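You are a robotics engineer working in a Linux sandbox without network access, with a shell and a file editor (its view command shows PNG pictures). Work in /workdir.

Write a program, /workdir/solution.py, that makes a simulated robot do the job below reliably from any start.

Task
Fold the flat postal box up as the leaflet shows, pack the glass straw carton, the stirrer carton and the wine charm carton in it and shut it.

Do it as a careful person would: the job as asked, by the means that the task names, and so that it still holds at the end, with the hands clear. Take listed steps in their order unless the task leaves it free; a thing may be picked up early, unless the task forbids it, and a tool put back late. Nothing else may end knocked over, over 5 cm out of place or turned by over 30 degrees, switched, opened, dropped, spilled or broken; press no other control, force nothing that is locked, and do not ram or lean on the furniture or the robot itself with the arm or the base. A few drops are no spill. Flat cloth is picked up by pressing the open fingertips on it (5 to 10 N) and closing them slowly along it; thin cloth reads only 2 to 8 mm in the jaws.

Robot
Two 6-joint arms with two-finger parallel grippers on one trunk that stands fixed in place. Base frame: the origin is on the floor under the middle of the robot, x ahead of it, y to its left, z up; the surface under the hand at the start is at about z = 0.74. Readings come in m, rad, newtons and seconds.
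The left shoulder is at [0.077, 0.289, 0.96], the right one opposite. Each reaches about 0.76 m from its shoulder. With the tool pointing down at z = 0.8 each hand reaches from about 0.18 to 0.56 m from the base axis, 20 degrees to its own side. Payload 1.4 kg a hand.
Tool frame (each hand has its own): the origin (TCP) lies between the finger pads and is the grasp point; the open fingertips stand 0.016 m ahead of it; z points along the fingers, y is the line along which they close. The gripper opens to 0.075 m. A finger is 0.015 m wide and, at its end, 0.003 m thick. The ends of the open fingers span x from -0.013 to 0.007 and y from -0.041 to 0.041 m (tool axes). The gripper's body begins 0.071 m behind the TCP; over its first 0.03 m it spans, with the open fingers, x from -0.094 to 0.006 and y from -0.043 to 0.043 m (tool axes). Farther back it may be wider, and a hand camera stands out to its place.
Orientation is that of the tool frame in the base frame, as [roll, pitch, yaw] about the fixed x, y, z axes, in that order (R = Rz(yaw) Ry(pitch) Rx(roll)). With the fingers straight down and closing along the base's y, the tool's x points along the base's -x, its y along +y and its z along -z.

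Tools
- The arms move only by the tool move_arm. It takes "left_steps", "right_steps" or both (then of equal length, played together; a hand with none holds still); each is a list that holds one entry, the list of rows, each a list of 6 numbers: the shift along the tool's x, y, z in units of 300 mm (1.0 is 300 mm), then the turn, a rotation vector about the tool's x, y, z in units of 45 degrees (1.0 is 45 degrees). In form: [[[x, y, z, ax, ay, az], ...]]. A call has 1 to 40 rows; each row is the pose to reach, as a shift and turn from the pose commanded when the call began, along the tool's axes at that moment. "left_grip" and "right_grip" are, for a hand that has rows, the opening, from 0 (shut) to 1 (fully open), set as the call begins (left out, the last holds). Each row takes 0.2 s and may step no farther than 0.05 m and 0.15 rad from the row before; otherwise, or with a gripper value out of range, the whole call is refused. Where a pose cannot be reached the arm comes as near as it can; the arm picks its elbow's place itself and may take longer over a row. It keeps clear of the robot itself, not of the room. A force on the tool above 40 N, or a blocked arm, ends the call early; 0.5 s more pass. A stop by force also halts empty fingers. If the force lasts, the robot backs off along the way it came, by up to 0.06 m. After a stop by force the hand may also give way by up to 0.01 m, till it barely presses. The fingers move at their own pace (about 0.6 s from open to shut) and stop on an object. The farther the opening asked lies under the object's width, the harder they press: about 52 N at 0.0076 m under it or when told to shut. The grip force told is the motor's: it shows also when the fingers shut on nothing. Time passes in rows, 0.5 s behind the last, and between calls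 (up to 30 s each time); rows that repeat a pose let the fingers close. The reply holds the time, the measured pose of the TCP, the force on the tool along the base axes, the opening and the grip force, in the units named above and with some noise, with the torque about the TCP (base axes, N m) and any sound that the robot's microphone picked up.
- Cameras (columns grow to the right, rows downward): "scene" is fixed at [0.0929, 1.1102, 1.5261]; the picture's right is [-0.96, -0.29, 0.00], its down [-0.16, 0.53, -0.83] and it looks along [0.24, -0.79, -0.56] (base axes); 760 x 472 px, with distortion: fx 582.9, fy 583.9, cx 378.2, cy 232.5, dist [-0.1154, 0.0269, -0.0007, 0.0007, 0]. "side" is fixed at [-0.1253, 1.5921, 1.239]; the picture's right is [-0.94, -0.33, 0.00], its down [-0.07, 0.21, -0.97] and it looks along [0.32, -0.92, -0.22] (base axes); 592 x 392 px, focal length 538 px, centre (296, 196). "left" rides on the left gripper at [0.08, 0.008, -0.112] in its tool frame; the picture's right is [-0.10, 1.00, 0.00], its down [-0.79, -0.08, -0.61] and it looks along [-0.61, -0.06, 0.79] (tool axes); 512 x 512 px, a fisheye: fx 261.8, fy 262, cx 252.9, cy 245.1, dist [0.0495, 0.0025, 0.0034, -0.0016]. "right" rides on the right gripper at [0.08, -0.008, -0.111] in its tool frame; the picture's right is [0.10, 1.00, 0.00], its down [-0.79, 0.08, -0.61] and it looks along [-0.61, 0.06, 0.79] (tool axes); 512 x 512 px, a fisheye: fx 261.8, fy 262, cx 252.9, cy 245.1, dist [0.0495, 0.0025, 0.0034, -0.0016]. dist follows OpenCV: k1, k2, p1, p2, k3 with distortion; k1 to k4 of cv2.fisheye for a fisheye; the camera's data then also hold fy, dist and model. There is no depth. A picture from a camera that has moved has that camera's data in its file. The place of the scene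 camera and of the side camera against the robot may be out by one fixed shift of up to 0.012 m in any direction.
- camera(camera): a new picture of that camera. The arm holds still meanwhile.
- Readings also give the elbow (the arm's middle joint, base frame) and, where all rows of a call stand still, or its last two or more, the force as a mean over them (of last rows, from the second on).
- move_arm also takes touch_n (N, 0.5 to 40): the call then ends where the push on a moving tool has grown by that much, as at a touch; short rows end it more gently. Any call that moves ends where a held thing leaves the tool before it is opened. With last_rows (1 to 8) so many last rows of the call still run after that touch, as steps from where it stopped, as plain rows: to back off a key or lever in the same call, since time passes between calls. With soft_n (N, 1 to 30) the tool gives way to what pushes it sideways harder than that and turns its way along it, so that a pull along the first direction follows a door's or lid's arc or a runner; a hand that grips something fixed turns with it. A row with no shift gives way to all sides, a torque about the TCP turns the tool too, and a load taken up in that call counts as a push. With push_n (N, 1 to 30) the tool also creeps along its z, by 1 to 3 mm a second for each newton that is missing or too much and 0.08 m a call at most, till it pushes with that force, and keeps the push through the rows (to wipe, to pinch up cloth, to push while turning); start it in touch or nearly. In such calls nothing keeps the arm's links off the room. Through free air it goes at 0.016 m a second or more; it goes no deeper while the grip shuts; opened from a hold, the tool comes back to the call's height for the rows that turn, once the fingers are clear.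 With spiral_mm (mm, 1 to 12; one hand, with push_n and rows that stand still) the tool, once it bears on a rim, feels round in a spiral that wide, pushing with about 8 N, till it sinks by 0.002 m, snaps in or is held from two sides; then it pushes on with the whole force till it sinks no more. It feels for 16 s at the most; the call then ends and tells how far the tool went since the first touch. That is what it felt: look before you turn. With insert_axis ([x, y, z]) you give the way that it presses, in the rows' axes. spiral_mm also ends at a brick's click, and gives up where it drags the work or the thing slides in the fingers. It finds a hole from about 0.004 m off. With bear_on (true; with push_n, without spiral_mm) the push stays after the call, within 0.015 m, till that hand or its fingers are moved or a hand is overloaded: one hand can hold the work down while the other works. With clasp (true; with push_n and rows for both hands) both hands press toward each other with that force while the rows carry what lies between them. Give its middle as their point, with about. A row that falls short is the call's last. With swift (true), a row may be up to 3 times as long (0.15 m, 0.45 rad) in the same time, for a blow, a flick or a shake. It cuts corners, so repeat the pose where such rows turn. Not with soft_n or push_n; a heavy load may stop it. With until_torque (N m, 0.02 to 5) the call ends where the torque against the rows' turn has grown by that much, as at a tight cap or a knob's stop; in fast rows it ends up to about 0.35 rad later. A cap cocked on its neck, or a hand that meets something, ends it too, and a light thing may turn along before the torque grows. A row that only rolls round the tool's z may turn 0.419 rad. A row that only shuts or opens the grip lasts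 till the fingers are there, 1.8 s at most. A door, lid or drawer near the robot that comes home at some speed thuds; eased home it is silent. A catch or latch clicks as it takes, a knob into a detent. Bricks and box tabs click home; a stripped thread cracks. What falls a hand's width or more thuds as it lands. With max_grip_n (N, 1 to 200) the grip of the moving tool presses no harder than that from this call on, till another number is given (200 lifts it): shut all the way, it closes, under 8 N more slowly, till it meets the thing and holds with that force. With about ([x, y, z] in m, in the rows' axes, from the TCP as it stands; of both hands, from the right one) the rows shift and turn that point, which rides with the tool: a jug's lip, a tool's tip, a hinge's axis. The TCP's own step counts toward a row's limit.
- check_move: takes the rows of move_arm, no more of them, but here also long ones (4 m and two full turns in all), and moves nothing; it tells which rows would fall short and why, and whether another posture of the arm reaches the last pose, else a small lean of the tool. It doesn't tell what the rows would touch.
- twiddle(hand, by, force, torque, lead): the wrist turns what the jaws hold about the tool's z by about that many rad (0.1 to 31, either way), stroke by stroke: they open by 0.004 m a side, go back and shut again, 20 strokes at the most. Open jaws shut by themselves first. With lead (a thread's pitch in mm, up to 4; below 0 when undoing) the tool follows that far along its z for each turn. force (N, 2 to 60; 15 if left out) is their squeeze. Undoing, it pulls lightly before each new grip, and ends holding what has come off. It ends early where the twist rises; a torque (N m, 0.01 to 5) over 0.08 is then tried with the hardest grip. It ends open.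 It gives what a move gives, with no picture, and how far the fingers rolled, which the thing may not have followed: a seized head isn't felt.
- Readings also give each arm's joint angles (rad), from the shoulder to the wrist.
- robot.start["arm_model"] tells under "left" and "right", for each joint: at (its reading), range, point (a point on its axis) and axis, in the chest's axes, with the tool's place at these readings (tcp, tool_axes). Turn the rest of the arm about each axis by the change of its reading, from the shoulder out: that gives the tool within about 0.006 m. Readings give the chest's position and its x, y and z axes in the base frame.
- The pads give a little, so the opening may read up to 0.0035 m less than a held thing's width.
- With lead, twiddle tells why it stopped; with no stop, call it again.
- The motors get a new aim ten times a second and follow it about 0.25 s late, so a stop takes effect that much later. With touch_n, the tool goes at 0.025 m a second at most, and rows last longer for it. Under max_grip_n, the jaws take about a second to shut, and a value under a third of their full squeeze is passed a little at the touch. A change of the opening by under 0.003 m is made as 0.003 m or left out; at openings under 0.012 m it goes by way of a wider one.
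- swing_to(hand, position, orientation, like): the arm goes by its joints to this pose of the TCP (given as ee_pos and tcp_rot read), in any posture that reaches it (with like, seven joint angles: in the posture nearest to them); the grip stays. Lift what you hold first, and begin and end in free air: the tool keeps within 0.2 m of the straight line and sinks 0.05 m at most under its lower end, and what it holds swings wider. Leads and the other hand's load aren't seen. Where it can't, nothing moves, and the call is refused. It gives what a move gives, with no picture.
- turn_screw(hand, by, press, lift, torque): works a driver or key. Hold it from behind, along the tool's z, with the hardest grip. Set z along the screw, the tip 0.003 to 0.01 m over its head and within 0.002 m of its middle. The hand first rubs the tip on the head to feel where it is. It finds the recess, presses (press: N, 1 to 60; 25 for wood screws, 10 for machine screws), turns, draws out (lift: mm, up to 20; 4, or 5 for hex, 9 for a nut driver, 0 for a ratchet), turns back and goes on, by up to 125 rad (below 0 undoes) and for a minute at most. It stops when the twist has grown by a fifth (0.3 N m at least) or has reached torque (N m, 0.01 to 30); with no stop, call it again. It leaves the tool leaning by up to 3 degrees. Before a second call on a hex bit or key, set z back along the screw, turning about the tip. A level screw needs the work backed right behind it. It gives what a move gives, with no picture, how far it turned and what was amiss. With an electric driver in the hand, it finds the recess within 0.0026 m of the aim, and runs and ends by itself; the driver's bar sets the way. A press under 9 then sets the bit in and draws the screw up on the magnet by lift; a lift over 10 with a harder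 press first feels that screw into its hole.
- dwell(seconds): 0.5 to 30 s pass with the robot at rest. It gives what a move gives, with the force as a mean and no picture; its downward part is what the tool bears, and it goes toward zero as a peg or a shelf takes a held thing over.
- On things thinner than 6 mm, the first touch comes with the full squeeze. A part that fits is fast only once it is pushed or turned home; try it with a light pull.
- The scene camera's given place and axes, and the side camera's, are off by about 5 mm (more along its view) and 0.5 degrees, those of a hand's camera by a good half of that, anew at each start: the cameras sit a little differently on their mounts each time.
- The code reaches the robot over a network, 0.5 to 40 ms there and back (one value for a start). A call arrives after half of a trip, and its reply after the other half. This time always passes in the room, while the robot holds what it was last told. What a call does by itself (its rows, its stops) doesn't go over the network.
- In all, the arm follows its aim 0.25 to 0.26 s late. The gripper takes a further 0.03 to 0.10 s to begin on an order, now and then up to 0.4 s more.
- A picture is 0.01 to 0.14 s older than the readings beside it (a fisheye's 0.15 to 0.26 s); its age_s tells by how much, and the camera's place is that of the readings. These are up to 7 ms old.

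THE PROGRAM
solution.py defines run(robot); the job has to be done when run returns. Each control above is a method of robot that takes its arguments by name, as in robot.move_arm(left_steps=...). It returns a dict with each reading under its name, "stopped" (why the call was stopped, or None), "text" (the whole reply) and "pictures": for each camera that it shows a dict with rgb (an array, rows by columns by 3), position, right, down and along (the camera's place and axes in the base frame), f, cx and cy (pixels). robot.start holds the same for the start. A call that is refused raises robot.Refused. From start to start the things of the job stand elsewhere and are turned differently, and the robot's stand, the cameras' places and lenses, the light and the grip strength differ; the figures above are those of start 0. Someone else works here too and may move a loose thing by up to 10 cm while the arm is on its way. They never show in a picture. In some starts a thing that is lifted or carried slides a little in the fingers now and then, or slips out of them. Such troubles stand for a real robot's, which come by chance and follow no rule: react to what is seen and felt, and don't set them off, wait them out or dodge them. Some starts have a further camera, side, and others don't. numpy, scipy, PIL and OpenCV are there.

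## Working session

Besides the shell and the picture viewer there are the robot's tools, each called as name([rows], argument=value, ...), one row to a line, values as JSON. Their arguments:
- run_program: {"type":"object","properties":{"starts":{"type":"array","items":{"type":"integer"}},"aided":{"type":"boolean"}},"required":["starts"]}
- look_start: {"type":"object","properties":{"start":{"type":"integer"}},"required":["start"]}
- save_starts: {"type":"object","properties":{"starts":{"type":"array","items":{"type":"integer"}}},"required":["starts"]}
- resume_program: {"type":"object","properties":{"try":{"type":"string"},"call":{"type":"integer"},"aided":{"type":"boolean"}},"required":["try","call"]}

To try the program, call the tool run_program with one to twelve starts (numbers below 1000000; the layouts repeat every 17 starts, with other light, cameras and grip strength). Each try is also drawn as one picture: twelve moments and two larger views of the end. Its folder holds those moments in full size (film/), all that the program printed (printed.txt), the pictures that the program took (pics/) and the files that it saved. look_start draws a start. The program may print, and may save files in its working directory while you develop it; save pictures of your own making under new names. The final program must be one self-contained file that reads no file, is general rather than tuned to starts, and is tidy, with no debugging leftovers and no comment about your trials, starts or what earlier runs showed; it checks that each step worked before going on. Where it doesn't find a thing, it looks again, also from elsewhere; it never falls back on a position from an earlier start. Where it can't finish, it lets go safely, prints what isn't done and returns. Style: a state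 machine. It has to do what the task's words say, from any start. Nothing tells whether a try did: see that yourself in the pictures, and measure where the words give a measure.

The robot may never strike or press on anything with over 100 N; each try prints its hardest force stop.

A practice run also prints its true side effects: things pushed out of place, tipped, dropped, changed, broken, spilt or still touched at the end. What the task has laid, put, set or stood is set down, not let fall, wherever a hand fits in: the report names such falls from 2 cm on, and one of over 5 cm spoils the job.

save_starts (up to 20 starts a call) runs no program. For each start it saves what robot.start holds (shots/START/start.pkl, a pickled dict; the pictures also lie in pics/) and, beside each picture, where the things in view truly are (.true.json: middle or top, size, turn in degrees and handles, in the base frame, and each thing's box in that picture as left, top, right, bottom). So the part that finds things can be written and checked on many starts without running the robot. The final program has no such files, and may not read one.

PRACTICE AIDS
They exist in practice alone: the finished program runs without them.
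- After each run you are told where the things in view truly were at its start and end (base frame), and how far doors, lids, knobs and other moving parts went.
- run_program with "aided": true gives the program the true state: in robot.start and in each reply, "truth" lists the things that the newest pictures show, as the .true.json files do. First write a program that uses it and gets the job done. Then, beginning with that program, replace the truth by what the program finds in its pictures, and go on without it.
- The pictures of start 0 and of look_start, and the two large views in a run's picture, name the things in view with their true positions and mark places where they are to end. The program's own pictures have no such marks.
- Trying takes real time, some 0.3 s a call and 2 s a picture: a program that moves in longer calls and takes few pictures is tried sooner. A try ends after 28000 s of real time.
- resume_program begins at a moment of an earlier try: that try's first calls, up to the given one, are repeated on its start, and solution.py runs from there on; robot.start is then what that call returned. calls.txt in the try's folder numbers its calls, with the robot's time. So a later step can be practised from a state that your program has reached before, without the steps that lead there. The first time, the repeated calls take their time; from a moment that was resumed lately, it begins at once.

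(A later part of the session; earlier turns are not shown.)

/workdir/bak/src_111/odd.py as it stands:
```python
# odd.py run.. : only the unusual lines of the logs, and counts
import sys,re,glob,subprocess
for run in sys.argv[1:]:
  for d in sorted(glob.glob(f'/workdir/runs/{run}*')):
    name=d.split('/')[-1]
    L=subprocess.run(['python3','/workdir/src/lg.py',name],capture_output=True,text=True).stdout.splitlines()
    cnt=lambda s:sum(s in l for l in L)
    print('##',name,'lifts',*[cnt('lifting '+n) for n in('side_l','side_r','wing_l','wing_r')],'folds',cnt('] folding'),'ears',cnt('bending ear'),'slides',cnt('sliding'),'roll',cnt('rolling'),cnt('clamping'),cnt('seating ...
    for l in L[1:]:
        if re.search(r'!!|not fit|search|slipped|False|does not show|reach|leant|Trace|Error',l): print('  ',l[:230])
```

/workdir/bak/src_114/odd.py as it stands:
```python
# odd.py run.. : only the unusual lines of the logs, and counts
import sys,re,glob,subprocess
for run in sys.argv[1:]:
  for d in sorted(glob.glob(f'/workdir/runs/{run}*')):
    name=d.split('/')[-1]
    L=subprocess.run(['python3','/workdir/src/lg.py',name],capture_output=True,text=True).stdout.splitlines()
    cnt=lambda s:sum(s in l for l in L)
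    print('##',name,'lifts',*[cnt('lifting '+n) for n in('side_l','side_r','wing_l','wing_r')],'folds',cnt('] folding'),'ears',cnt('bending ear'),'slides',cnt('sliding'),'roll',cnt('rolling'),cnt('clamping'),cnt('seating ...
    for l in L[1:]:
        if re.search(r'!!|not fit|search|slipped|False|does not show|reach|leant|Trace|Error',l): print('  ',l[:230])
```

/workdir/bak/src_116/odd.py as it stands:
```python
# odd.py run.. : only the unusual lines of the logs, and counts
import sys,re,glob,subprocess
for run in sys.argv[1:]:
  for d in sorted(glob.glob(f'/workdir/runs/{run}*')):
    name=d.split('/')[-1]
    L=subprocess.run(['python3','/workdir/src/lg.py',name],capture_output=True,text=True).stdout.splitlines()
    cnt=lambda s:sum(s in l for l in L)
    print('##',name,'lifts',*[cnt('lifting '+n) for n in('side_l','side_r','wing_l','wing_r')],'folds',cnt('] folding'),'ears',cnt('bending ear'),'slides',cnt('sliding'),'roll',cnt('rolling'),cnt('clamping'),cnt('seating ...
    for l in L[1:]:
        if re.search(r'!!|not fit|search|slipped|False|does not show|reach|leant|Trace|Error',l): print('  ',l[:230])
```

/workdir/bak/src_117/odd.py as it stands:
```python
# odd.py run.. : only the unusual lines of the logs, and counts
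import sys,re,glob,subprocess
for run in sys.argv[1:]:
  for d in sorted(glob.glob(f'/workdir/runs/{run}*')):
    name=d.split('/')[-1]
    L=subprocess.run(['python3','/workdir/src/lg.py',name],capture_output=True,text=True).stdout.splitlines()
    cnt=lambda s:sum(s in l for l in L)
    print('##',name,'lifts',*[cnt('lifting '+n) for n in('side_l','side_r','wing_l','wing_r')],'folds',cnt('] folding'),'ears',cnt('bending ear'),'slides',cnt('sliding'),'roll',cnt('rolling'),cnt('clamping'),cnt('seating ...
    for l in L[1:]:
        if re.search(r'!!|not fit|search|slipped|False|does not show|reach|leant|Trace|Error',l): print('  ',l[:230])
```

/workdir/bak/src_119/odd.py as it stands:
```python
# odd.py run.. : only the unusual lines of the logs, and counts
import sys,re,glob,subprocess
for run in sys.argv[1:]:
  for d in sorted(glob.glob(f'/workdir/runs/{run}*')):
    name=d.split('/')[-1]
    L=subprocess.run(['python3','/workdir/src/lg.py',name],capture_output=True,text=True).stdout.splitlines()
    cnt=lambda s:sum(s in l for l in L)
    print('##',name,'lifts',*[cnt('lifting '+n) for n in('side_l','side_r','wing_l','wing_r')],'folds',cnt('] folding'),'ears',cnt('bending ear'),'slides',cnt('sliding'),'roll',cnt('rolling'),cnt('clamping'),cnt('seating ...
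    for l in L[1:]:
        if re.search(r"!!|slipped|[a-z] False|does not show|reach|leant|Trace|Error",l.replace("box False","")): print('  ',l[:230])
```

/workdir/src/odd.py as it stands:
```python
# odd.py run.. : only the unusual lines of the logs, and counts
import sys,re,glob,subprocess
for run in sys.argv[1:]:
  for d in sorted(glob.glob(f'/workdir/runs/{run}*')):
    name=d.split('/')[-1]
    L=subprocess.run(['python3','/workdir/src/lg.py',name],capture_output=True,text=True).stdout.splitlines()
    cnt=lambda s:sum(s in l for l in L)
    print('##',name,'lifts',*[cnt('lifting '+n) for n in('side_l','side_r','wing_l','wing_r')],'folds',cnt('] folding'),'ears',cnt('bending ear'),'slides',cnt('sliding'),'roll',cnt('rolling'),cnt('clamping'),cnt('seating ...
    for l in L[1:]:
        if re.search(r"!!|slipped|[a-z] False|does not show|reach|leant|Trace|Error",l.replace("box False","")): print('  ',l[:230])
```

run_program(starts=[416,417,418,419,420,421,422,423], aided=true)

```text
start 416: the program ran to its end; ended at 1889 s after 1057 calls; force stops 1, the hardest at 40 N; side effects: none; picture: runs/133_start416/film.png
truly, at the start (base frame, m): flat postal box middle [0.482, 0.202, 0.741], turned -23.0 degrees; glass straw carton middle [0.349, -0.181, 0.753], turned 88.0 degrees; flat postal box inside top [0.483, 0.204, 0.743], turned -23.0 degrees; stirrer carton middle [0.424, -0.187, 0.753], turned 85.0 degrees; wine charm carton middle [0.497, -0.194, 0.754], turned 82.0 degrees; flat postal box left front ear middle [0.324, 0.158, 0.741], turned to -0.0 degrees (shut 90.0, open 0.0); flat postal box left side middle [0.364, 0.253, 0.741], turned to 0.0 degrees (shut 90.0, open 0.0); flat postal box wall top middle [0.43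, 0.08, 0.741], turned to -0.0 degrees (shut 90.0, open 0.0); flat postal box front wall middle [0.442, 0.107, 0.741], turned to -0.0 degrees (shut 90.0, open 0.0); flat postal box inner wall middle [0.418, 0.053, 0.741], turned to 0.0 degrees (shut 90.0, open 0.0); white order tray middle [0.424, -0.187, 0.746], turned 85.0 degrees; flat postal box left back ear middle [0.405, 0.347, 0.741], turned to 0.0 degrees (shut 90.0, open 0.0); flat postal box right front ear middle [0.56, 0.058, 0.741], turned to -0.0 degrees (shut 90.0, open 0.0); flat postal box back wall middle [0.523, 0.297, 0.741], turned to -0.0 degrees (shut 90.0, open 0.0); flat postal box right side middle [0.6, 0.152, 0.741], turned to 0.0 degrees (shut 90.0, open 0.0); flat postal box left lid wing middle [0.455, 0.436, 0.741], turned to 0.0 degrees (shut 90.0, open 0.0)
truly, at the end (base frame, m): flat postal box middle [0.407, 0.174, 0.741], turned -9.0 degrees; glass straw carton middle [0.409, 0.185, 0.752], turned 80.0 degrees; flat postal box inside top [0.407, 0.176, 0.743], turned -9.0 degrees; stirrer carton middle [0.455, 0.17, 0.752], turned 79.0 degrees; wine charm carton middle [0.355, 0.188, 0.753], turned 81.0 degrees; white order tray middle [0.424, -0.187, 0.746], turned 85.0 degrees; flat postal box left back ear middle [0.346, 0.257, 0.768], turned to 91.4 degrees (shut 90.0, open 0.0); flat postal box back wall middle [0.419, 0.251, 0.768], turned to 87.9 degrees (shut 90.0, open 0.0); flat postal box lid middle [0.408, 0.181, 0.792], turned to 94.1 degrees (shut 90.0, open 0.0); flat postal box left lid wing middle [0.314, 0.193, 0.772], turned to 96.7 degrees (shut 90.0, open 0.0); flat postal box right back ear middle [0.489, 0.235, 0.768], turned to 91.9 degrees (shut 90.0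, open 0.0); flat postal box left side middle [0.306, 0.19, 0.768], turned to 89.8 degrees (shut 90.0, open 0.0); flat postal box right lid wing middle [0.501, 0.164, 0.772], turned to 97.6 degrees (shut 90.0, open 0.0); flat postal box wall top middle [0.396, 0.102, 0.795], turned to 85.9 degrees (shut 90.0, open 0.0); flat postal box right side middle [0.507, 0.159, 0.768], turned to 90.9 degrees (shut 90.0, open 0.0); flat postal box left front ear middle [0.324, 0.113, 0.768], turned to 89.6 degrees (shut 90.0, open 0.0)
truly, parts that move: flat postal box left front ear turns from 90 (shut) to 0 (open) degrees: -0 at the start, -42.4 to 160.4 on the way, 89.6 at the end; flat postal box left side turns from 90 (shut) to 0 (open) degrees: 0 at the start, 0 to 151.7 on the way, 89.8 at the end; flat postal box wall top turns from 90 (shut) to 0 (open) degrees: -0 at the start, -0.2 to 98.8 on the way, 85.9 at the end; flat postal box front wall turns from 90 (shut) to 0 (open) degrees: -0 at the start, -2.9 to 90.6 on the way, 89.5 at the end; flat postal box inner wall turns from 90 (shut) to 0 (open) degrees: 0 at the start, -0.1 to 109.2 on the way, 93.3 at the end; flat postal box left back ear turns from 90 (shut) to 0 (open) degrees: 0 at the start, -42.7 to 161.5 on the way, 91.4 at the end; flat postal box right front ear turns from 90 (shut) to 0 (open) degrees: -0 at the start, -70 to 160.8 on the way, 89.6 at the end; flat postal box back wall turns from 90 (shut) to 0 (open) degrees: -0 at the start, -1.6 to 88.1 on the way, 87.9 at the end

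start 417: the program ran to its end; ended at 2080 s after 1160 calls; force stops 0; side effects: none; picture: runs/133_start417/film.png
truly, at the start (base frame, m): flat postal box middle [0.425, 0.162, 0.741], turned -11.0 degrees; glass straw carton middle [0.324, -0.163, 0.753], turned 88.0 degrees; flat postal box inside top [0.425, 0.164, 0.743], turned -11.0 degrees; stirrer carton middle [0.399, -0.17, 0.753], turned 85.0 degrees; wine charm carton middle [0.472, -0.176, 0.754], turned 82.0 degrees; flat postal box left front ear middle [0.279, 0.086, 0.741], turned to -0.0 degrees (shut 90.0, open 0.0); flat postal box left side middle [0.299, 0.187, 0.741], turned to 0.0 degrees (shut 90.0, open 0.0); flat postal box front wall middle [0.405, 0.061, 0.741], turned to -0.0 degrees (shut 90.0, open 0.0); flat postal box wall top middle [0.399, 0.032, 0.741], turned to -0.0 degrees (shut 90.0, open 0.0); flat postal box inner wall middle [0.393, 0.003, 0.741], turned to 0.0 degrees (shut 90.0, open 0.0); flat postal box left back ear middle [0.319, 0.288, 0.741], turned to 0.0 degrees (shut 90.0, open 0.0); flat postal box back wall middle [0.444, 0.264, 0.741], turned to -0.0 degrees (shut 90.0, open 0.0); flat postal box right front ear middle [0.531, 0.037, 0.741], turned to -0.0 degrees (shut 90.0, open 0.0); flat postal box right side middle [0.55, 0.138, 0.741], turned to 0.0 degrees (shut 90.0, open 0.0); flat postal box left lid wing middle [0.349, 0.386, 0.741], turned to 0.0 degrees (shut 90.0, open 0.0); flat postal box right back ear middle [0.57, 0.239, 0.741], turned to 0.0 degrees (shut 90.0, open 0.0)
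truly, at the end (base frame, m): flat postal box middle [0.359, 0.125, 0.741], turned -8.0 degrees; glass straw carton middle [0.36, 0.136, 0.752], turned 80.0 degrees; flat postal box inside top [0.359, 0.126, 0.743], turned -8.0 degrees; stirrer carton middle [0.406, 0.123, 0.752], turned 82.0 degrees; wine charm carton middle [0.306, 0.141, 0.753], turned 82.0 degrees; white order tray middle [0.399, -0.17, 0.746], turned 85.0 degrees; flat postal box back wall middle [0.37, 0.202, 0.768], turned to 87.9 degrees (shut 90.0, open 0.0); flat postal box left back ear middle [0.298, 0.207, 0.768], turned to 91.2 degrees (shut 90.0, open 0.0); flat postal box right back ear middle [0.441, 0.186, 0.768], turned to 91.0 degrees (shut 90.0, open 0.0); flat postal box lid middle [0.36, 0.132, 0.791], turned to 94.7 degrees (shut 90.0, open 0.0); flat postal box wall top middle [0.348, 0.052, 0.794], turned to 91.0 degrees (shut 90.0, open 0.0); flat postal box left lid wing middle [0.266, 0.143, 0.771], turned to 96.2 degrees (shut 90.0, open 0.0); flat postal box right front ear middle [0.42, 0.042, 0.768], turned to 89.6 degrees (shut 90.0, open 0.0); flat postal box left side middle [0.258, 0.14, 0.768], turned to 89.8 degrees (shut 90.0, open 0.0); flat postal box front wall middle [0.348, 0.049, 0.768], turned to 89.5 degrees (shut 90.0, open 0.0); flat postal box inner wall middle [0.349, 0.056, 0.768], turned to 88.2 degrees (shut 90.0, open 0.0)
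truly, parts that move: flat postal box left front ear turns from 90 (shut) to 0 (open) degrees: -0 at the start, -46.8 to 158.1 on the way, 89.6 at the end; flat postal box left side turns from 90 (shut) to 0 (open) degrees: 0 at the start, 0 to 151.5 on the way, 89.8 at the end; flat postal box front wall turns from 90 (shut) to 0 (open) degrees: -0 at the start, -5.4 to 90.6 on the way, 89.5 at the end; flat postal box wall top turns from 90 (shut) to 0 (open) degrees: -0 at the start, -0.2 to 98.5 on the way, 91 at the end; flat postal box inner wall turns from 90 (shut) to 0 (open) degrees: 0 at the start, -0.1 to 109.6 on the way, 88.2 at the end; flat postal box left back ear turns from 90 (shut) to 0 (open) degrees: 0 at the start, -45.8 to 161.2 on the way, 91.2 at the end; flat postal box back wall turns from 90 (shut) to 0 (open) degrees: -0 at the start, -1.6 to 87.9 on the way, 87.9 at the end; flat postal box right front ear turns from 90 (shut) to 0 (open) degrees: -0 at the start, -71.1 to 161.4 on the way, 89.6 at the end

start 418: the program ran to its end; ended at 886 s after 482 calls; force stops 1, the hardest at 40 N; side effects: none; picture: runs/133_start418/film.png
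truly, at the start (base frame, m): flat postal box middle [0.483, 0.18, 0.741], turned -27.0 degrees; glass straw carton middle [0.515, -0.295, 0.753], turned -166.0 degrees; flat postal box inside top [0.484, 0.182, 0.743], turned -27.0 degrees; stirrer carton middle [0.501, -0.221, 0.753], turned -169.0 degrees; wine charm carton middle [0.487, -0.149, 0.754], turned -172.0 degrees; flat postal box left front ear middle [0.322, 0.149, 0.741], turned to -0.0 degrees (shut 90.0, open 0.0); flat postal box left side middle [0.369, 0.24, 0.741], turned to 0.0 degrees (shut 90.0, open 0.0); flat postal box front wall middle [0.435, 0.089, 0.741], turned to -0.0 degrees (shut 90.0, open 0.0); flat postal box wall top middle [0.421, 0.062, 0.741], turned to -0.0 degrees (shut 90.0, open 0.0); flat postal box inner wall middle [0.408, 0.036, 0.741], turned to 0.0 degrees (shut 90.0, open 0.0); flat postal box left back ear middle [0.417, 0.33, 0.741], turned to 0.0 degrees (shut 90.0, open 0.0); flat postal box back wall middle [0.53, 0.272, 0.741], turned to -0.0 degrees (shut 90.0, open 0.0); flat postal box right front ear middle [0.549, 0.03, 0.741], turned to -0.0 degrees (shut 90.0, open 0.0); flat postal box right side middle [0.597, 0.121, 0.741], turned to 0.0 degrees (shut 90.0, open 0.0); flat postal box left lid wing middle [0.473, 0.416, 0.741], turned to 0.0 degrees (shut 90.0, open 0.0); white order tray middle [0.501, -0.221, 0.746], turned -169.0 degrees
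truly, at the end (base frame, m): flat postal box middle [0.439, 0.29, 0.741], turned -93.0 degrees; glass straw carton middle [0.515, -0.295, 0.753], turned -166.0 degrees; flat postal box inside top [0.441, 0.29, 0.743], turned -93.0 degrees; stirrer carton middle [0.501, -0.221, 0.753], turned -169.0 degrees; wine charm carton middle [0.487, -0.149, 0.754], turned -172.0 degrees; flat postal box left front ear middle [0.345, 0.409, 0.768], turned to -25.2 degrees (shut 90.0, open 0.0); flat postal box left side middle [0.444, 0.392, 0.768], turned to 89.4 degrees (shut 90.0, open 0.0); flat postal box front wall middle [0.336, 0.295, 0.742], turned to 0.1 degrees (shut 90.0, open 0.0); flat postal box wall top middle [0.306, 0.297, 0.742], turned to 0.3 degrees (shut 90.0, open 0.0); flat postal box left back ear middle [0.544, 0.4, 0.768], turned to -25.6 degrees (shut 90.0, open 0.0); flat postal box inner wall middle [0.277, 0.298, 0.742], turned to -0.0 degrees (shut 90.0, open 0.0); white order tray middle [0.501, -0.221, 0.746], turned -169.0 degrees; flat postal box back wall middle [0.543, 0.286, 0.741], turned to 0.0 degrees (shut 90.0, open 0.0); flat postal box right front ear middle [0.331, 0.168, 0.748], turned to 0.3 degrees (shut 90.0, open 0.0); flat postal box right side middle [0.433, 0.163, 0.748], turned to 13.9 degrees (shut 90.0, open 0.0); flat postal box left lid wing middle [0.649, 0.398, 0.742], turned to 0.4 degrees (shut 90.0, open 0.0)
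truly, parts that move: flat postal box left front ear turns from 90 (shut) to 0 (open) degrees: -0 at the start, -53.8 to -0 on the way, -25.2 at the end; flat postal box left side turns from 90 (shut) to 0 (open) degrees: 0 at the start, 0 to 154.9 on the way, 89.4 at the end; flat postal box front wall turns from 90 (shut) to 0 (open) degrees: -0 at the start, -0.1 to 0.5 on the way, 0.1 at the end; flat postal box wall top turns from 90 (shut) to 0 (open) degrees: -0 at the start, -0 to 0.5 on the way, 0.3 at the end; flat postal box inner wall turns from 90 (shut) to 0 (open) degrees: 0 at the start, 0 to 0 on the way, -0 at the end; flat postal box left back ear turns from 90 (shut) to 0 (open) degrees: 0 at the start, -54.1 to 0.1 on the way, -25.6 at the end; flat postal box back wall turns from 90 (shut) to 0 (open) degrees: -0 at the start, -0.8 to 0.2 on the way, 0 at the end; flat postal box right front ear turns from 90 (shut) to 0 (open) degrees: -0 at the start, -0 to 0.5 on the way, 0.3 at the end

start 419: the program ran to its end; ended at 1745 s after 966 calls; force stops 0; side effects: none; picture: runs/133_start419/film.png
truly, at the start (base frame, m): flat postal box middle [0.409, 0.198, 0.741], turned 41.0 degrees; glass straw carton middle [0.498, -0.191, 0.753], turned -110.0 degrees; flat postal box inside top [0.408, 0.199, 0.743], turned 41.0 degrees; stirrer carton middle [0.429, -0.162, 0.753], turned -113.0 degrees; wine charm carton middle [0.362, -0.134, 0.754], turned -116.0 degrees; flat postal box left side middle [0.312, 0.114, 0.741], turned to 0.0 degrees (shut 90.0, open 0.0); flat postal box back wall middle [0.342, 0.276, 0.741], turned to -0.0 degrees (shut 90.0, open 0.0); flat postal box left back ear middle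 [0.245, 0.192, 0.741], turned to 0.0 degrees (shut 90.0, open 0.0); flat postal box front wall middle [0.477, 0.12, 0.741], turned to -0.0 degrees (shut 90.0, open 0.0); flat postal box left front ear middle [0.38, 0.037, 0.741], turned to -0.0 degrees (shut 90.0, open 0.0); flat postal box wall top middle [0.497, 0.097, 0.741], turned to -0.0 degrees (shut 90.0, open 0.0); flat postal box inner wall middle [0.516, 0.075, 0.741], turned to 0.0 degrees (shut 90.0, open 0.0); flat postal box right side middle [0.506, 0.282, 0.741], turned to 0.0 degrees (shut 90.0, open 0.0); flat postal box lid middle [0.278, 0.35, 0.741], turned to -0.0 degrees (shut 90.0, open 0.0); flat postal box left lid wing middle [0.187, 0.276, 0.741], turned to 0.0 degrees (shut 90.0, open 0.0); flat postal box right back ear middle [0.439, 0.359, 0.741], turned to 0.0 degrees (shut 90.0, open 0.0)
truly, at the end (base frame, m): flat postal box middle [0.409, 0.177, 0.741], turned -8.0 degrees; glass straw carton middle [0.411, 0.188, 0.752], turned -98.0 degrees; flat postal box inside top [0.409, 0.178, 0.743], turned -8.0 degrees; stirrer carton middle [0.458, 0.173, 0.752], turned -99.0 degrees; wine charm carton middle [0.355, 0.191, 0.753], turned -99.0 degrees; flat postal box left back ear middle [0.348, 0.259, 0.768], turned to 91.9 degrees (shut 90.0, open 0.0); white order tray middle [0.429, -0.162, 0.746], turned -113.0 degrees; flat postal box back wall middle [0.42, 0.253, 0.768], turned to 87.9 degrees (shut 90.0, open 0.0); flat postal box lid middle [0.41, 0.184, 0.791], turned to 94.4 degrees (shut 90.0, open 0.0); flat postal box right back ear middle [0.491, 0.238, 0.768], turned to 91.8 degrees (shut 90.0, open 0.0); flat postal box left lid wing middle [0.316, 0.195, 0.771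], turned to 97.7 degrees (shut 90.0, open 0.0); flat postal box left side middle [0.309, 0.191, 0.768], turned to 90.8 degrees (shut 90.0, open 0.0); flat postal box right lid wing middle [0.503, 0.167, 0.771], turned to 96.5 degrees (shut 90.0, open 0.0); flat postal box wall top middle [0.398, 0.104, 0.795], turned to 85.4 degrees (shut 90.0, open 0.0); flat postal box right side middle [0.509, 0.162, 0.768], turned to 90.8 degrees (shut 90.0, open 0.0); flat postal box left front ear middle [0.327, 0.115, 0.768], turned to 89.6 degrees (shut 90.0, open 0.0)
truly, parts that move: flat postal box left side turns from 90 (shut) to 0 (open) degrees: 0 at the start, 0 to 155.3 on the way, 90.8 at the end; flat postal box back wall turns from 90 (shut) to 0 (open) degrees: -0 at the start, -1.5 to 90.1 on the way, 87.9 at the end; flat postal box left back ear turns from 90 (shut) to 0 (open) degrees: 0 at the start, -55.3 to 160.5 on the way, 91.9 at the end; flat postal box front wall turns from 90 (shut) to 0 (open) degrees: -0 at the start, -2.4 to 90.6 on the way, 89.5 at the end; flat postal box left front ear turns from 90 (shut) to 0 (open) degrees: -0 at the start, -55 to 161.1 on the way, 89.6 at the end; flat postal box wall top turns from 90 (shut) to 0 (open) degrees: -0 at the start, -0.3 to 98.6 on the way, 85.4 at the end; flat postal box inner wall turns from 90 (shut) to 0 (open) degrees: 0 at the start, 0 to 109.1 on the way, 93.8 at the end; flat postal box right side turns from 90 (shut) to 0 (open) degrees: 0 at the start, 0 to 153.8 on the way, 90.8 at the end

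start 420: the program ran to its end; ended at 1686 s after 955 calls; force stops 0; side effects: none; picture: runs/133_start420/film.png
truly, at the start (base frame, m): flat postal box middle [0.435, 0.164, 0.741], turned -25.0 degrees; glass straw carton middle [0.494, -0.162, 0.753], turned -45.0 degrees; flat postal box inside top [0.436, 0.165, 0.743], turned -25.0 degrees; stirrer carton middle [0.439, -0.212, 0.753], turned -48.0 degrees; wine charm carton middle [0.385, -0.261, 0.754], turned -51.0 degrees; flat postal box left front ear middle [0.276, 0.125, 0.741], turned to -0.0 degrees (shut 90.0, open 0.0); flat postal box front wall middle [0.392, 0.07, 0.741], turned to -0.0 degrees (shut 90.0, open 0.0); flat postal box wall top middle [0.379, 0.043, 0.741], turned to -0.0 degrees (shut 90.0, open 0.0); flat postal box left side middle [0.319, 0.218, 0.741], turned to 0.0 degrees (shut 90.0, open 0.0); flat postal box inner wall middle [0.366, 0.017, 0.741], turned to 0.0 degrees (shut 90.0, open 0.0); flat postal box left back ear middle [0.363, 0.311, 0.741], turned to 0.0 degrees (shut 90.0, open 0.0); flat postal box back wall middle [0.479, 0.257, 0.741], turned to -0.0 degrees (shut 90.0, open 0.0); flat postal box right front ear middle [0.508, 0.017, 0.741], turned to -0.0 degrees (shut 90.0, open 0.0); flat postal box right side middle [0.552, 0.109, 0.741], turned to 0.0 degrees (shut 90.0, open 0.0); white order tray middle [0.439, -0.212, 0.746], turned -48.0 degrees; flat postal box right back ear middle [0.595, 0.202, 0.741], turned to 0.0 degrees (shut 90.0, open 0.0)
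truly, at the end (base frame, m): flat postal box middle [0.407, 0.146, 0.741], turned -19.0 degrees; glass straw carton middle [0.41, 0.155, 0.752], turned 70.0 degrees; flat postal box inside top [0.408, 0.148, 0.743], turned -19.0 degrees; stirrer carton middle [0.455, 0.132, 0.752], turned 71.0 degrees; wine charm carton middle [0.358, 0.17, 0.753], turned 71.0 degrees; white order tray middle [0.439, -0.212, 0.746], turned -48.0 degrees; flat postal box left back ear middle [0.363, 0.238, 0.768], turned to 91.6 degrees (shut 90.0, open 0.0); flat postal box back wall middle [0.433, 0.219, 0.768], turned to 87.8 degrees (shut 90.0, open 0.0); flat postal box left lid wing middle [0.32, 0.181, 0.775], turned to 99.9 degrees (shut 90.0, open 0.0); flat postal box lid middle [0.41, 0.153, 0.794], turned to 92.2 degrees (shut 90.0, open 0.0); flat postal box left side middle [0.311, 0.18, 0.768], turned to 89.8 degrees (shut 90.0, open 0.0); flat postal box right back ear middle [0.499, 0.19, 0.768], turned to 92.3 degrees (shut 90.0, open 0.0); flat postal box wall top middle [0.383, 0.077, 0.795], turned to 87.5 degrees (shut 90.0, open 0.0); flat postal box left front ear middle [0.315, 0.101, 0.768], turned to 89.6 degrees (shut 90.0, open 0.0); flat postal box right lid wing middle [0.497, 0.118, 0.774], turned to 98.8 degrees (shut 90.0, open 0.0); flat postal box right front ear middle [0.451, 0.053, 0.768], turned to 89.6 degrees (shut 90.0, open 0.0)
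truly, parts that move: flat postal box left front ear turns from 90 (shut) to 0 (open) degrees: -0 at the start, -54.4 to 159.2 on the way, 89.6 at the end; flat postal box front wall turns from 90 (shut) to 0 (open) degrees: -0 at the start, -1.6 to 90.6 on the way, 89.5 at the end; flat postal box wall top turns from 90 (shut) to 0 (open) degrees: -0 at the start, -0.4 to 98.7 on the way, 87.5 at the end; flat postal box left side turns from 90 (shut) to 0 (open) degrees: 0 at the start, 0 to 155.1 on the way, 89.8 at the end; flat postal box inner wall turns from 90 (shut) to 0 (open) degrees: 0 at the start, -0.1 to 108.5 on the way, 91.7 at the end; flat postal box left back ear turns from 90 (shut) to 0 (open) degrees: 0 at the start, -54.7 to 161.2 on the way, 91.6 at the end; flat postal box back wall turns from 90 (shut) to 0 (open) degrees: -0 at the start, -2.6 to 90.6 on the way, 87.8 at the end; flat postal box right front ear turns from 90 (shut) to 0 (open) degrees: -0 at the start, -75.2 to 160.5 on the way, 89.6 at the end

start 421: the program ran to its end; ended at 1660 s after 934 calls; force stops 0; side effects: none; picture: runs/133_start421/film.png
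truly, at the start (base frame, m): flat postal box middle [0.418, 0.089, 0.741], turned -91.0 degrees; glass straw carton middle [0.461, -0.272, 0.753], turned -100.0 degrees; flat postal box inside top [0.42, 0.089, 0.743], turned -91.0 degrees; stirrer carton middle [0.388, -0.255, 0.753], turned -103.0 degrees; wine charm carton middle [0.317, -0.239, 0.754], turned -106.0 degrees; flat postal box inner wall middle [0.256, 0.093, 0.741], turned to 0.0 degrees (shut 90.0, open 0.0); flat postal box wall top middle [0.285, 0.092, 0.741], turned to -0.0 degrees (shut 90.0, open 0.0); flat postal box right front ear middle [0.313, -0.037, 0.741], turned to -0.0 degrees (shut 90.0, open 0.0); flat postal box front wall middle [0.315, 0.091, 0.741], turned to -0.0 degrees (shut 90.0, open 0.0); white order tray middle [0.388, -0.255, 0.746], turned -103.0 degrees; flat postal box right side middle [0.416, -0.039, 0.741], turned to 0.0 degrees (shut 90.0, open 0.0); flat postal box left front ear middle [0.318, 0.219, 0.741], turned to -0.0 degrees (shut 90.0, open 0.0); flat postal box left side middle [0.421, 0.217, 0.741], turned to 0.0 degrees (shut 90.0, open 0.0); flat postal box right back ear middle [0.518, -0.041, 0.741], turned to 0.0 degrees (shut 90.0, open 0.0); flat postal box back wall middle [0.522, 0.087, 0.741], turned to -0.0 degrees (shut 90.0, open 0.0); flat postal box left back ear middle [0.524, 0.215, 0.741], turned to 0.0 degrees (shut 90.0, open 0.0)
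truly, at the end (base frame, m): flat postal box middle [0.357, 0.124, 0.741], turned -8.0 degrees; glass straw carton middle [0.359, 0.133, 0.752], turned -99.0 degrees; flat postal box inside top [0.357, 0.125, 0.743], turned -8.0 degrees; stirrer carton middle [0.406, 0.123, 0.752], turned -99.0 degrees; wine charm carton middle [0.305, 0.14, 0.753], turned -98.0 degrees; white order tray middle [0.387, -0.255, 0.746], turned -103.0 degrees; flat postal box back wall middle [0.368, 0.2, 0.768], turned to 87.9 degrees (shut 90.0, open 0.0); flat postal box left back ear middle [0.295, 0.205, 0.768], turned to 91.3 degrees (shut 90.0, open 0.0); flat postal box right back ear middle [0.438, 0.186, 0.768], turned to 91.3 degrees (shut 90.0, open 0.0); flat postal box lid middle [0.358, 0.13, 0.791], turned to 94.7 degrees (shut 90.0, open 0.0); flat postal box wall top middle [0.347, 0.051, 0.795], turned to 88.0 degrees (shut 90.0, open 0.0); flat postal box left lid wing middle [0.264, 0.141, 0.771], turned to 95.6 degrees (shut 90.0, open 0.0); flat postal box right front ear middle [0.418, 0.041, 0.768], turned to 89.6 degrees (shut 90.0, open 0.0); flat postal box front wall middle [0.347, 0.047, 0.768], turned to 89.5 degrees (shut 90.0, open 0.0); flat postal box left side middle [0.256, 0.137, 0.768], turned to 89.8 degrees (shut 90.0, open 0.0); flat postal box inner wall middle [0.348, 0.055, 0.769], turned to 91.2 degrees (shut 90.0, open 0.0)
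truly, parts that move: flat postal box inner wall turns from 90 (shut) to 0 (open) degrees: 0 at the start, 0 to 98.7 on the way, 91.2 at the end; flat postal box wall top turns from 90 (shut) to 0 (open) degrees: -0 at the start, -0.3 to 98.8 on the way, 88 at the end; flat postal box right front ear turns from 90 (shut) to 0 (open) degrees: -0 at the start, -74.2 to 160.5 on the way, 89.6 at the end; flat postal box front wall turns from 90 (shut) to 0 (open) degrees: -0 at the start, -2.5 to 90.6 on the way, 89.5 at the end; flat postal box right side turns from 90 (shut) to 0 (open) degrees: 0 at the start, 0 to 159.8 on the way, 90.3 at the end; flat postal box left front ear turns from 90 (shut) to 0 (open) degrees: -0 at the start, -76.3 to 161 on the way, 89.6 at the end; flat postal box left side turns from 90 (shut) to 0 (open) degrees: 0 at the start, 0 to 160.4 on the way, 89.8 at the end; flat postal box right back ear turns from 90 (shut) to 0 (open) degrees: 0 at the start, -74.2 to 162.3 on the way, 91.3 at the end

start 422: the program ran to its end; ended at 1880 s after 1062 calls; force stops 0; side effects: none; picture: runs/133_start422/film.png
truly, at the start (base frame, m): flat postal box middle [0.471, 0.21, 0.741], turned -38.0 degrees; glass straw carton middle [0.414, -0.098, 0.753], turned -66.0 degrees; flat postal box inside top [0.472, 0.212, 0.743], turned -38.0 degrees; stirrer carton middle [0.343, -0.125, 0.753], turned -69.0 degrees; wine charm carton middle [0.275, -0.15, 0.754], turned -72.0 degrees; white order tray middle [0.343, -0.125, 0.746], turned -69.0 degrees; flat postal box left front ear middle [0.307, 0.208, 0.741], turned to -0.0 degrees (shut 90.0, open 0.0); flat postal box left side middle [0.37, 0.289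, 0.741], turned to 0.0 degrees (shut 90.0, open 0.0); flat postal box inner wall middle [0.372, 0.082, 0.741], turned to 0.0 degrees (shut 90.0, open 0.0); flat postal box front wall middle [0.408, 0.129, 0.741], turned to -0.0 degrees (shut 90.0, open 0.0); flat postal box wall top middle [0.39, 0.105, 0.741], turned to -0.0 degrees (shut 90.0, open 0.0); flat postal box right front ear middle [0.509, 0.051, 0.741], turned to -0.0 degrees (shut 90.0, open 0.0); flat postal box left back ear middle [0.433, 0.37, 0.741], turned to 0.0 degrees (shut 90.0, open 0.0); flat postal box back wall middle [0.535, 0.292, 0.741], turned to -0.0 degrees (shut 90.0, open 0.0); flat postal box right side middle [0.573, 0.132, 0.741], turned to 0.0 degrees (shut 90.0, open 0.0); flat postal box left lid wing middle [0.504, 0.444, 0.741], turned to 0.0 degrees (shut 90.0, open 0.0)
truly, at the end (base frame, m): flat postal box middle [0.369, 0.123, 0.741], turned -7.0 degrees; glass straw carton middle [0.369, 0.134, 0.752], turned -99.0 degrees; flat postal box inside top [0.369, 0.125, 0.743], turned -7.0 degrees; stirrer carton middle [0.418, 0.123, 0.752], turned -98.0 degrees; wine charm carton middle [0.315, 0.136, 0.753], turned -99.0 degrees; white order tray middle [0.343, -0.125, 0.746], turned -69.0 degrees; flat postal box back wall middle [0.379, 0.2, 0.768], turned to 87.9 degrees (shut 90.0, open 0.0); flat postal box left back ear middle [0.306, 0.204, 0.768], turned to 91.4 degrees (shut 90.0, open 0.0); flat postal box right back ear middle [0.449, 0.185, 0.768], turned to 91.8 degrees (shut 90.0, open 0.0); flat postal box lid middle [0.37, 0.13, 0.791], turned to 94.7 degrees (shut 90.0, open 0.0); flat postal box wall top middle [0.359, 0.05, 0.795], turned to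 88.1 degrees (shut 90.0, open 0.0); flat postal box right front ear middle [0.431, 0.041, 0.768], turned to 89.6 degrees (shut 90.0, open 0.0); flat postal box left lid wing middle [0.276, 0.139, 0.771], turned to 98.1 degrees (shut 90.0, open 0.0); flat postal box front wall middle [0.359, 0.047, 0.768], turned to 89.5 degrees (shut 90.0, open 0.0); yellow t-shirt middle [0.579, -0.428, 0.772], its own corners (two of the hem, then the upper outer ends) [[0.575, -0.349, 0.741], [0.583, -0.421, 0.741], [0.481, -0.477, 0.741], [0.656, -0.373, 0.741]], the middle of its top edge [0.557, -0.512, 0.745], 20% lying open; flat postal box inner wall middle [0.36, 0.054, 0.769], turned to 91.1 degrees (shut 90.0, open 0.0)
truly, parts that move: flat postal box left front ear turns from 90 (shut) to 0 (open) degrees: -0 at the start, -53.5 to 160.8 on the way, 89.6 at the end; flat postal box left side turns from 90 (shut) to 0 (open) degrees: 0 at the start, 0 to 155 on the way, 89.8 at the end; flat postal box inner wall turns from 90 (shut) to 0 (open) degrees: 0 at the start, -0.1 to 109 on the way, 91.1 at the end; flat postal box front wall turns from 90 (shut) to 0 (open) degrees: -0 at the start, -2.5 to 90.6 on the way, 89.5 at the end; flat postal box wall top turns from 90 (shut) to 0 (open) degrees: -0 at the start, -0.3 to 98.8 on the way, 88.1 at the end; flat postal box right front ear turns from 90 (shut) to 0 (open) degrees: -0 at the start, -71 to 160 on the way, 89.6 at the end; flat postal box left back ear turns from 90 (shut) to 0 (open) degrees: 0 at the start, -53.8 to 160.8 on the way, 91.4 at the end; flat postal box back wall turns from 90 (shut) to 0 (open) degrees: -0 at the start, -2.3 to 90.5 on the way, 87.9 at the end

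start 423: the program ran to its end; ended at 2368 s after 1368 calls; force stops 1, the hardest at 40 N; side effects: none; picture: runs/133_start423/film.png
truly, at the start (base frame, m): flat postal box middle [0.403, 0.165, 0.741], turned -97.0 degrees; glass straw carton middle [0.551, -0.222, 0.753], turned -145.0 degrees; flat postal box inside top [0.404, 0.165, 0.743], turned -97.0 degrees; stirrer carton middle [0.511, -0.159, 0.753], turned -148.0 degrees; wine charm carton middle [0.472, -0.097, 0.754], turned -151.0 degrees; flat postal box front wall middle [0.3, 0.178, 0.741], turned to -0.0 degrees (shut 90.0, open 0.0); flat postal box wall top middle [0.271, 0.182, 0.741], turned to -0.0 degrees (shut 90.0, open 0.0); flat postal box right front ear middle [0.285, 0.051, 0.741], turned to -0.0 degrees (shut 90.0, open 0.0); flat postal box inner wall middle [0.242, 0.186, 0.741], turned to -0.0 degrees (shut 90.0, open 0.0); flat postal box right side middle [0.386, 0.038, 0.741], turned to 0.0 degrees (shut 90.0, open 0.0); white order tray middle [0.511, -0.159, 0.746], turned -148.0 degrees; flat postal box left front ear middle [0.318, 0.305, 0.741], turned to -0.0 degrees (shut 90.0, open 0.0); flat postal box left side middle [0.419, 0.292, 0.741], turned to 0.0 degrees (shut 90.0, open 0.0); flat postal box back wall middle [0.505, 0.151, 0.741], turned to -0.0 degrees (shut 90.0, open 0.0); flat postal box right back ear middle [0.488, 0.025, 0.741], turned to 0.0 degrees (shut 90.0, open 0.0); flat postal box left back ear middle [0.521, 0.279, 0.741], turned to 0.0 degrees (shut 90.0, open 0.0)
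truly, at the end (base frame, m): flat postal box middle [0.406, 0.143, 0.741], turned -20.0 degrees; glass straw carton middle [0.41, 0.152, 0.752], turned -110.0 degrees; flat postal box inside top [0.407, 0.145, 0.743], turned -20.0 degrees; stirrer carton middle [0.458, 0.129, 0.752], turned -110.0 degrees; wine charm carton middle [0.358, 0.166, 0.753], turned -110.0 degrees; flat postal box left back ear middle [0.362, 0.235, 0.768], turned to 91.9 degrees (shut 90.0, open 0.0); flat postal box back wall middle [0.432, 0.216, 0.768], turned to 87.9 degrees (shut 90.0, open 0.0); flat postal box left lid wing middle [0.317, 0.179, 0.774], turned to 94.9 degrees (shut 90.0, open 0.0); white order tray middle [0.511, -0.159, 0.746], turned -148.0 degrees; flat postal box lid middle [0.408, 0.15, 0.794], turned to 92.3 degrees (shut 90.0, open 0.0); flat postal box left side middle [0.31, 0.177, 0.768], turned to 89.8 degrees (shut 90.0, open 0.0); flat postal box right back ear middle [0.497, 0.187, 0.767], turned to 92.8 degrees (shut 90.0, open 0.0); flat postal box wall top middle [0.381, 0.074, 0.795], turned to 86.4 degrees (shut 90.0, open 0.0); flat postal box left front ear middle [0.313, 0.098, 0.768], turned to 89.6 degrees (shut 90.0, open 0.0); flat postal box right lid wing middle [0.497, 0.115, 0.774], turned to 95.4 degrees (shut 90.0, open 0.0); flat postal box right front ear middle [0.449, 0.05, 0.767], turned to 89.6 degrees (shut 90.0, open 0.0)
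truly, parts that move: flat postal box front wall turns from 90 (shut) to 0 (open) degrees: -0 at the start, -1.6 to 90.6 on the way, 89.5 at the end; flat postal box wall top turns from 90 (shut) to 0 (open) degrees: -0 at the start, -0.2 to 98.3 on the way, 86.4 at the end; flat postal box right front ear turns from 90 (shut) to 0 (open) degrees: -0 at the start, -75.2 to 159.5 on the way, 89.6 at the end; flat postal box inner wall turns from 90 (shut) to 0 (open) degrees: -0 at the start, -0.1 to 109.4 on the way, 92.8 at the end; flat postal box right side turns from 90 (shut) to 0 (open) degrees: 0 at the start, 0 to 160.1 on the way, 91.3 at the end; flat postal box left front ear turns from 90 (shut) to 0 (open) degrees: -0 at the start, -72.4 to 161 on the way, 89.6 at the end; flat postal box left side turns from 90 (shut) to 0 (open) degrees: 0 at the start, 0 to 159.3 on the way, 89.8 at the end; flat postal box back wall turns from 90 (shut) to 0 (open) degrees: -0 at the start, -0.7 to 90.6 on the way, 87.9 at the end
```

```bash
cd /workdir/src; python3 odd.py 133 | cut -c1-200
```

```text
## 133_start416 lifts 5 4 3 2 folds 4 ears 6 slides 6 roll 1 0 1 back 1 flap 1 shut 1 | end [1057] t=1889 cpu=11 ['back=88', 'wing_l=97', 'lid=94', 'flap=86', 'wing_r=98']
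   [142] folding side_l [143] left hand out of reach: row 15 (row 15: joint 4 at its end (1 is at the shoulder); short by 0.015 m and 0.07 rad) [144] left hand out of reach: row 1 (row 1: joint 4 at i
## 133_start417 lifts 5 5 2 5 folds 4 ears 6 slides 8 roll 1 0 1 back 1 flap 1 shut 1 | end [1160] t=2080 cpu=12 ['back=88', 'wing_l=96', 'lid=95', 'flap=85', 'wing_r=99']
## 133_start418 lifts 4 11 0 0 folds 7 ears 0 slides 1 roll 0 0 0 back 0 flap 0 shut 0 | end [482] t=886 cpu=71 e []
   [305] folding side_r slipped 316 plan 1.9 r at [ 0.44 0.19 17.69] -> ^16 ^0 ^0 | side_r 15/16 ear_rf -0/0 ear_rb 0/0 q0.6 err 1 4 0.2
   [342] folding side_r slipped 353 plan 1.9 r at [ 0.44 0.21 15.66] -> ^16 ^0 ^0 | side_r 16/16 ear_rf -0/0 ear_rb -2/0 q0.6 err 1 4 0.2
   [376] folding side_r slipped 388 plan 1.9 r at [ 0.43 0.23 12.49] -> ^16 ^0 ^0 | side_r 16/16 ear_rf 2/0 ear_rb -1/0 q0.5 err -0 4 0.2
   [411] folding side_r slipped 422 plan 1.8 r at [0.43 0.27 7.36] -> ^16 ^0 ^0 | side_r 18/16 ear_rf 1/0 ear_rb -1/0 q0.7 err 0 -0 1.0
   [445] folding side_r slipped 458 plan 1.8 r at [0.43 0.29 4.52] -> ^32 ^0 ^0 | side_r 20/17 ear_rf 2/0 ear_rb -2/0 q0.7 err -0 0 1.6
   !! [481] In state fold_sides: folding side_r did not work.
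   !! [482] Not done: the sides are not folded up; the ears are not folded in; the front wall is not rolled over the ears; its tabs are not home; the lid's wings are not folded; the back wall is not r
## 133_start419 lifts 3 3 2 2 folds 4 ears 6 slides 6 roll 1 0 1 back 1 flap 1 shut 1 | end [966] t=1745 cpu=112 ['back=88', 'lid=94', 'wing_l=98', 'wing_r=96', 'flap=85']
## 133_start420 lifts 3 3 2 2 folds 4 ears 5 slides 7 roll 1 0 1 back 1 flap 1 shut 1 | end [955] t=1686 cpu=94  ['back=88', 'wing_l=100', 'lid=92', 'flap=88', 'wing_r=99']
## 133_start421 lifts 3 3 2 2 folds 4 ears 5 slides 6 roll 1 0 1 back 1 flap 1 shut 1 | end [934] t=1660 cpu=95  ['back=88', 'wing_r=99', 'lid=95', 'flap=85', 'wing_l=96']
## 133_start422 lifts 4 4 3 3 folds 4 ears 5 slides 7 roll 1 0 1 back 1 flap 1 shut 1 | end [1062] t=1880 cpu=10 ['back=88', 'wing_l=98', 'lid=95', 'flap=85', 'wing_r=97']
   [833] sliding the box -> ^91 | side_l 90/91 q0.7 err -8 -3 -0.8 slipped 871 plan 0.9 l at [ 0.41 0.17 82.38] -> ^74 ^3 | back 29/30 lid 0/-1 q0.7 err -10 -1 2.6
## 133_start423 lifts 8 8 7 8 folds 4 ears 5 slides 6 roll 1 0 1 back 1 flap 1 shut 1 | end [1368] t=2368 cpu=14 ['back=88', 'wing_r=95', 'wing_l=95', 'lid=92', 'flap=88']
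   !! [398] In state fold_sides: stopped in row 1 (left hand): the force on the tool passed its limit at 40 N (the readings are from after the stop).
```

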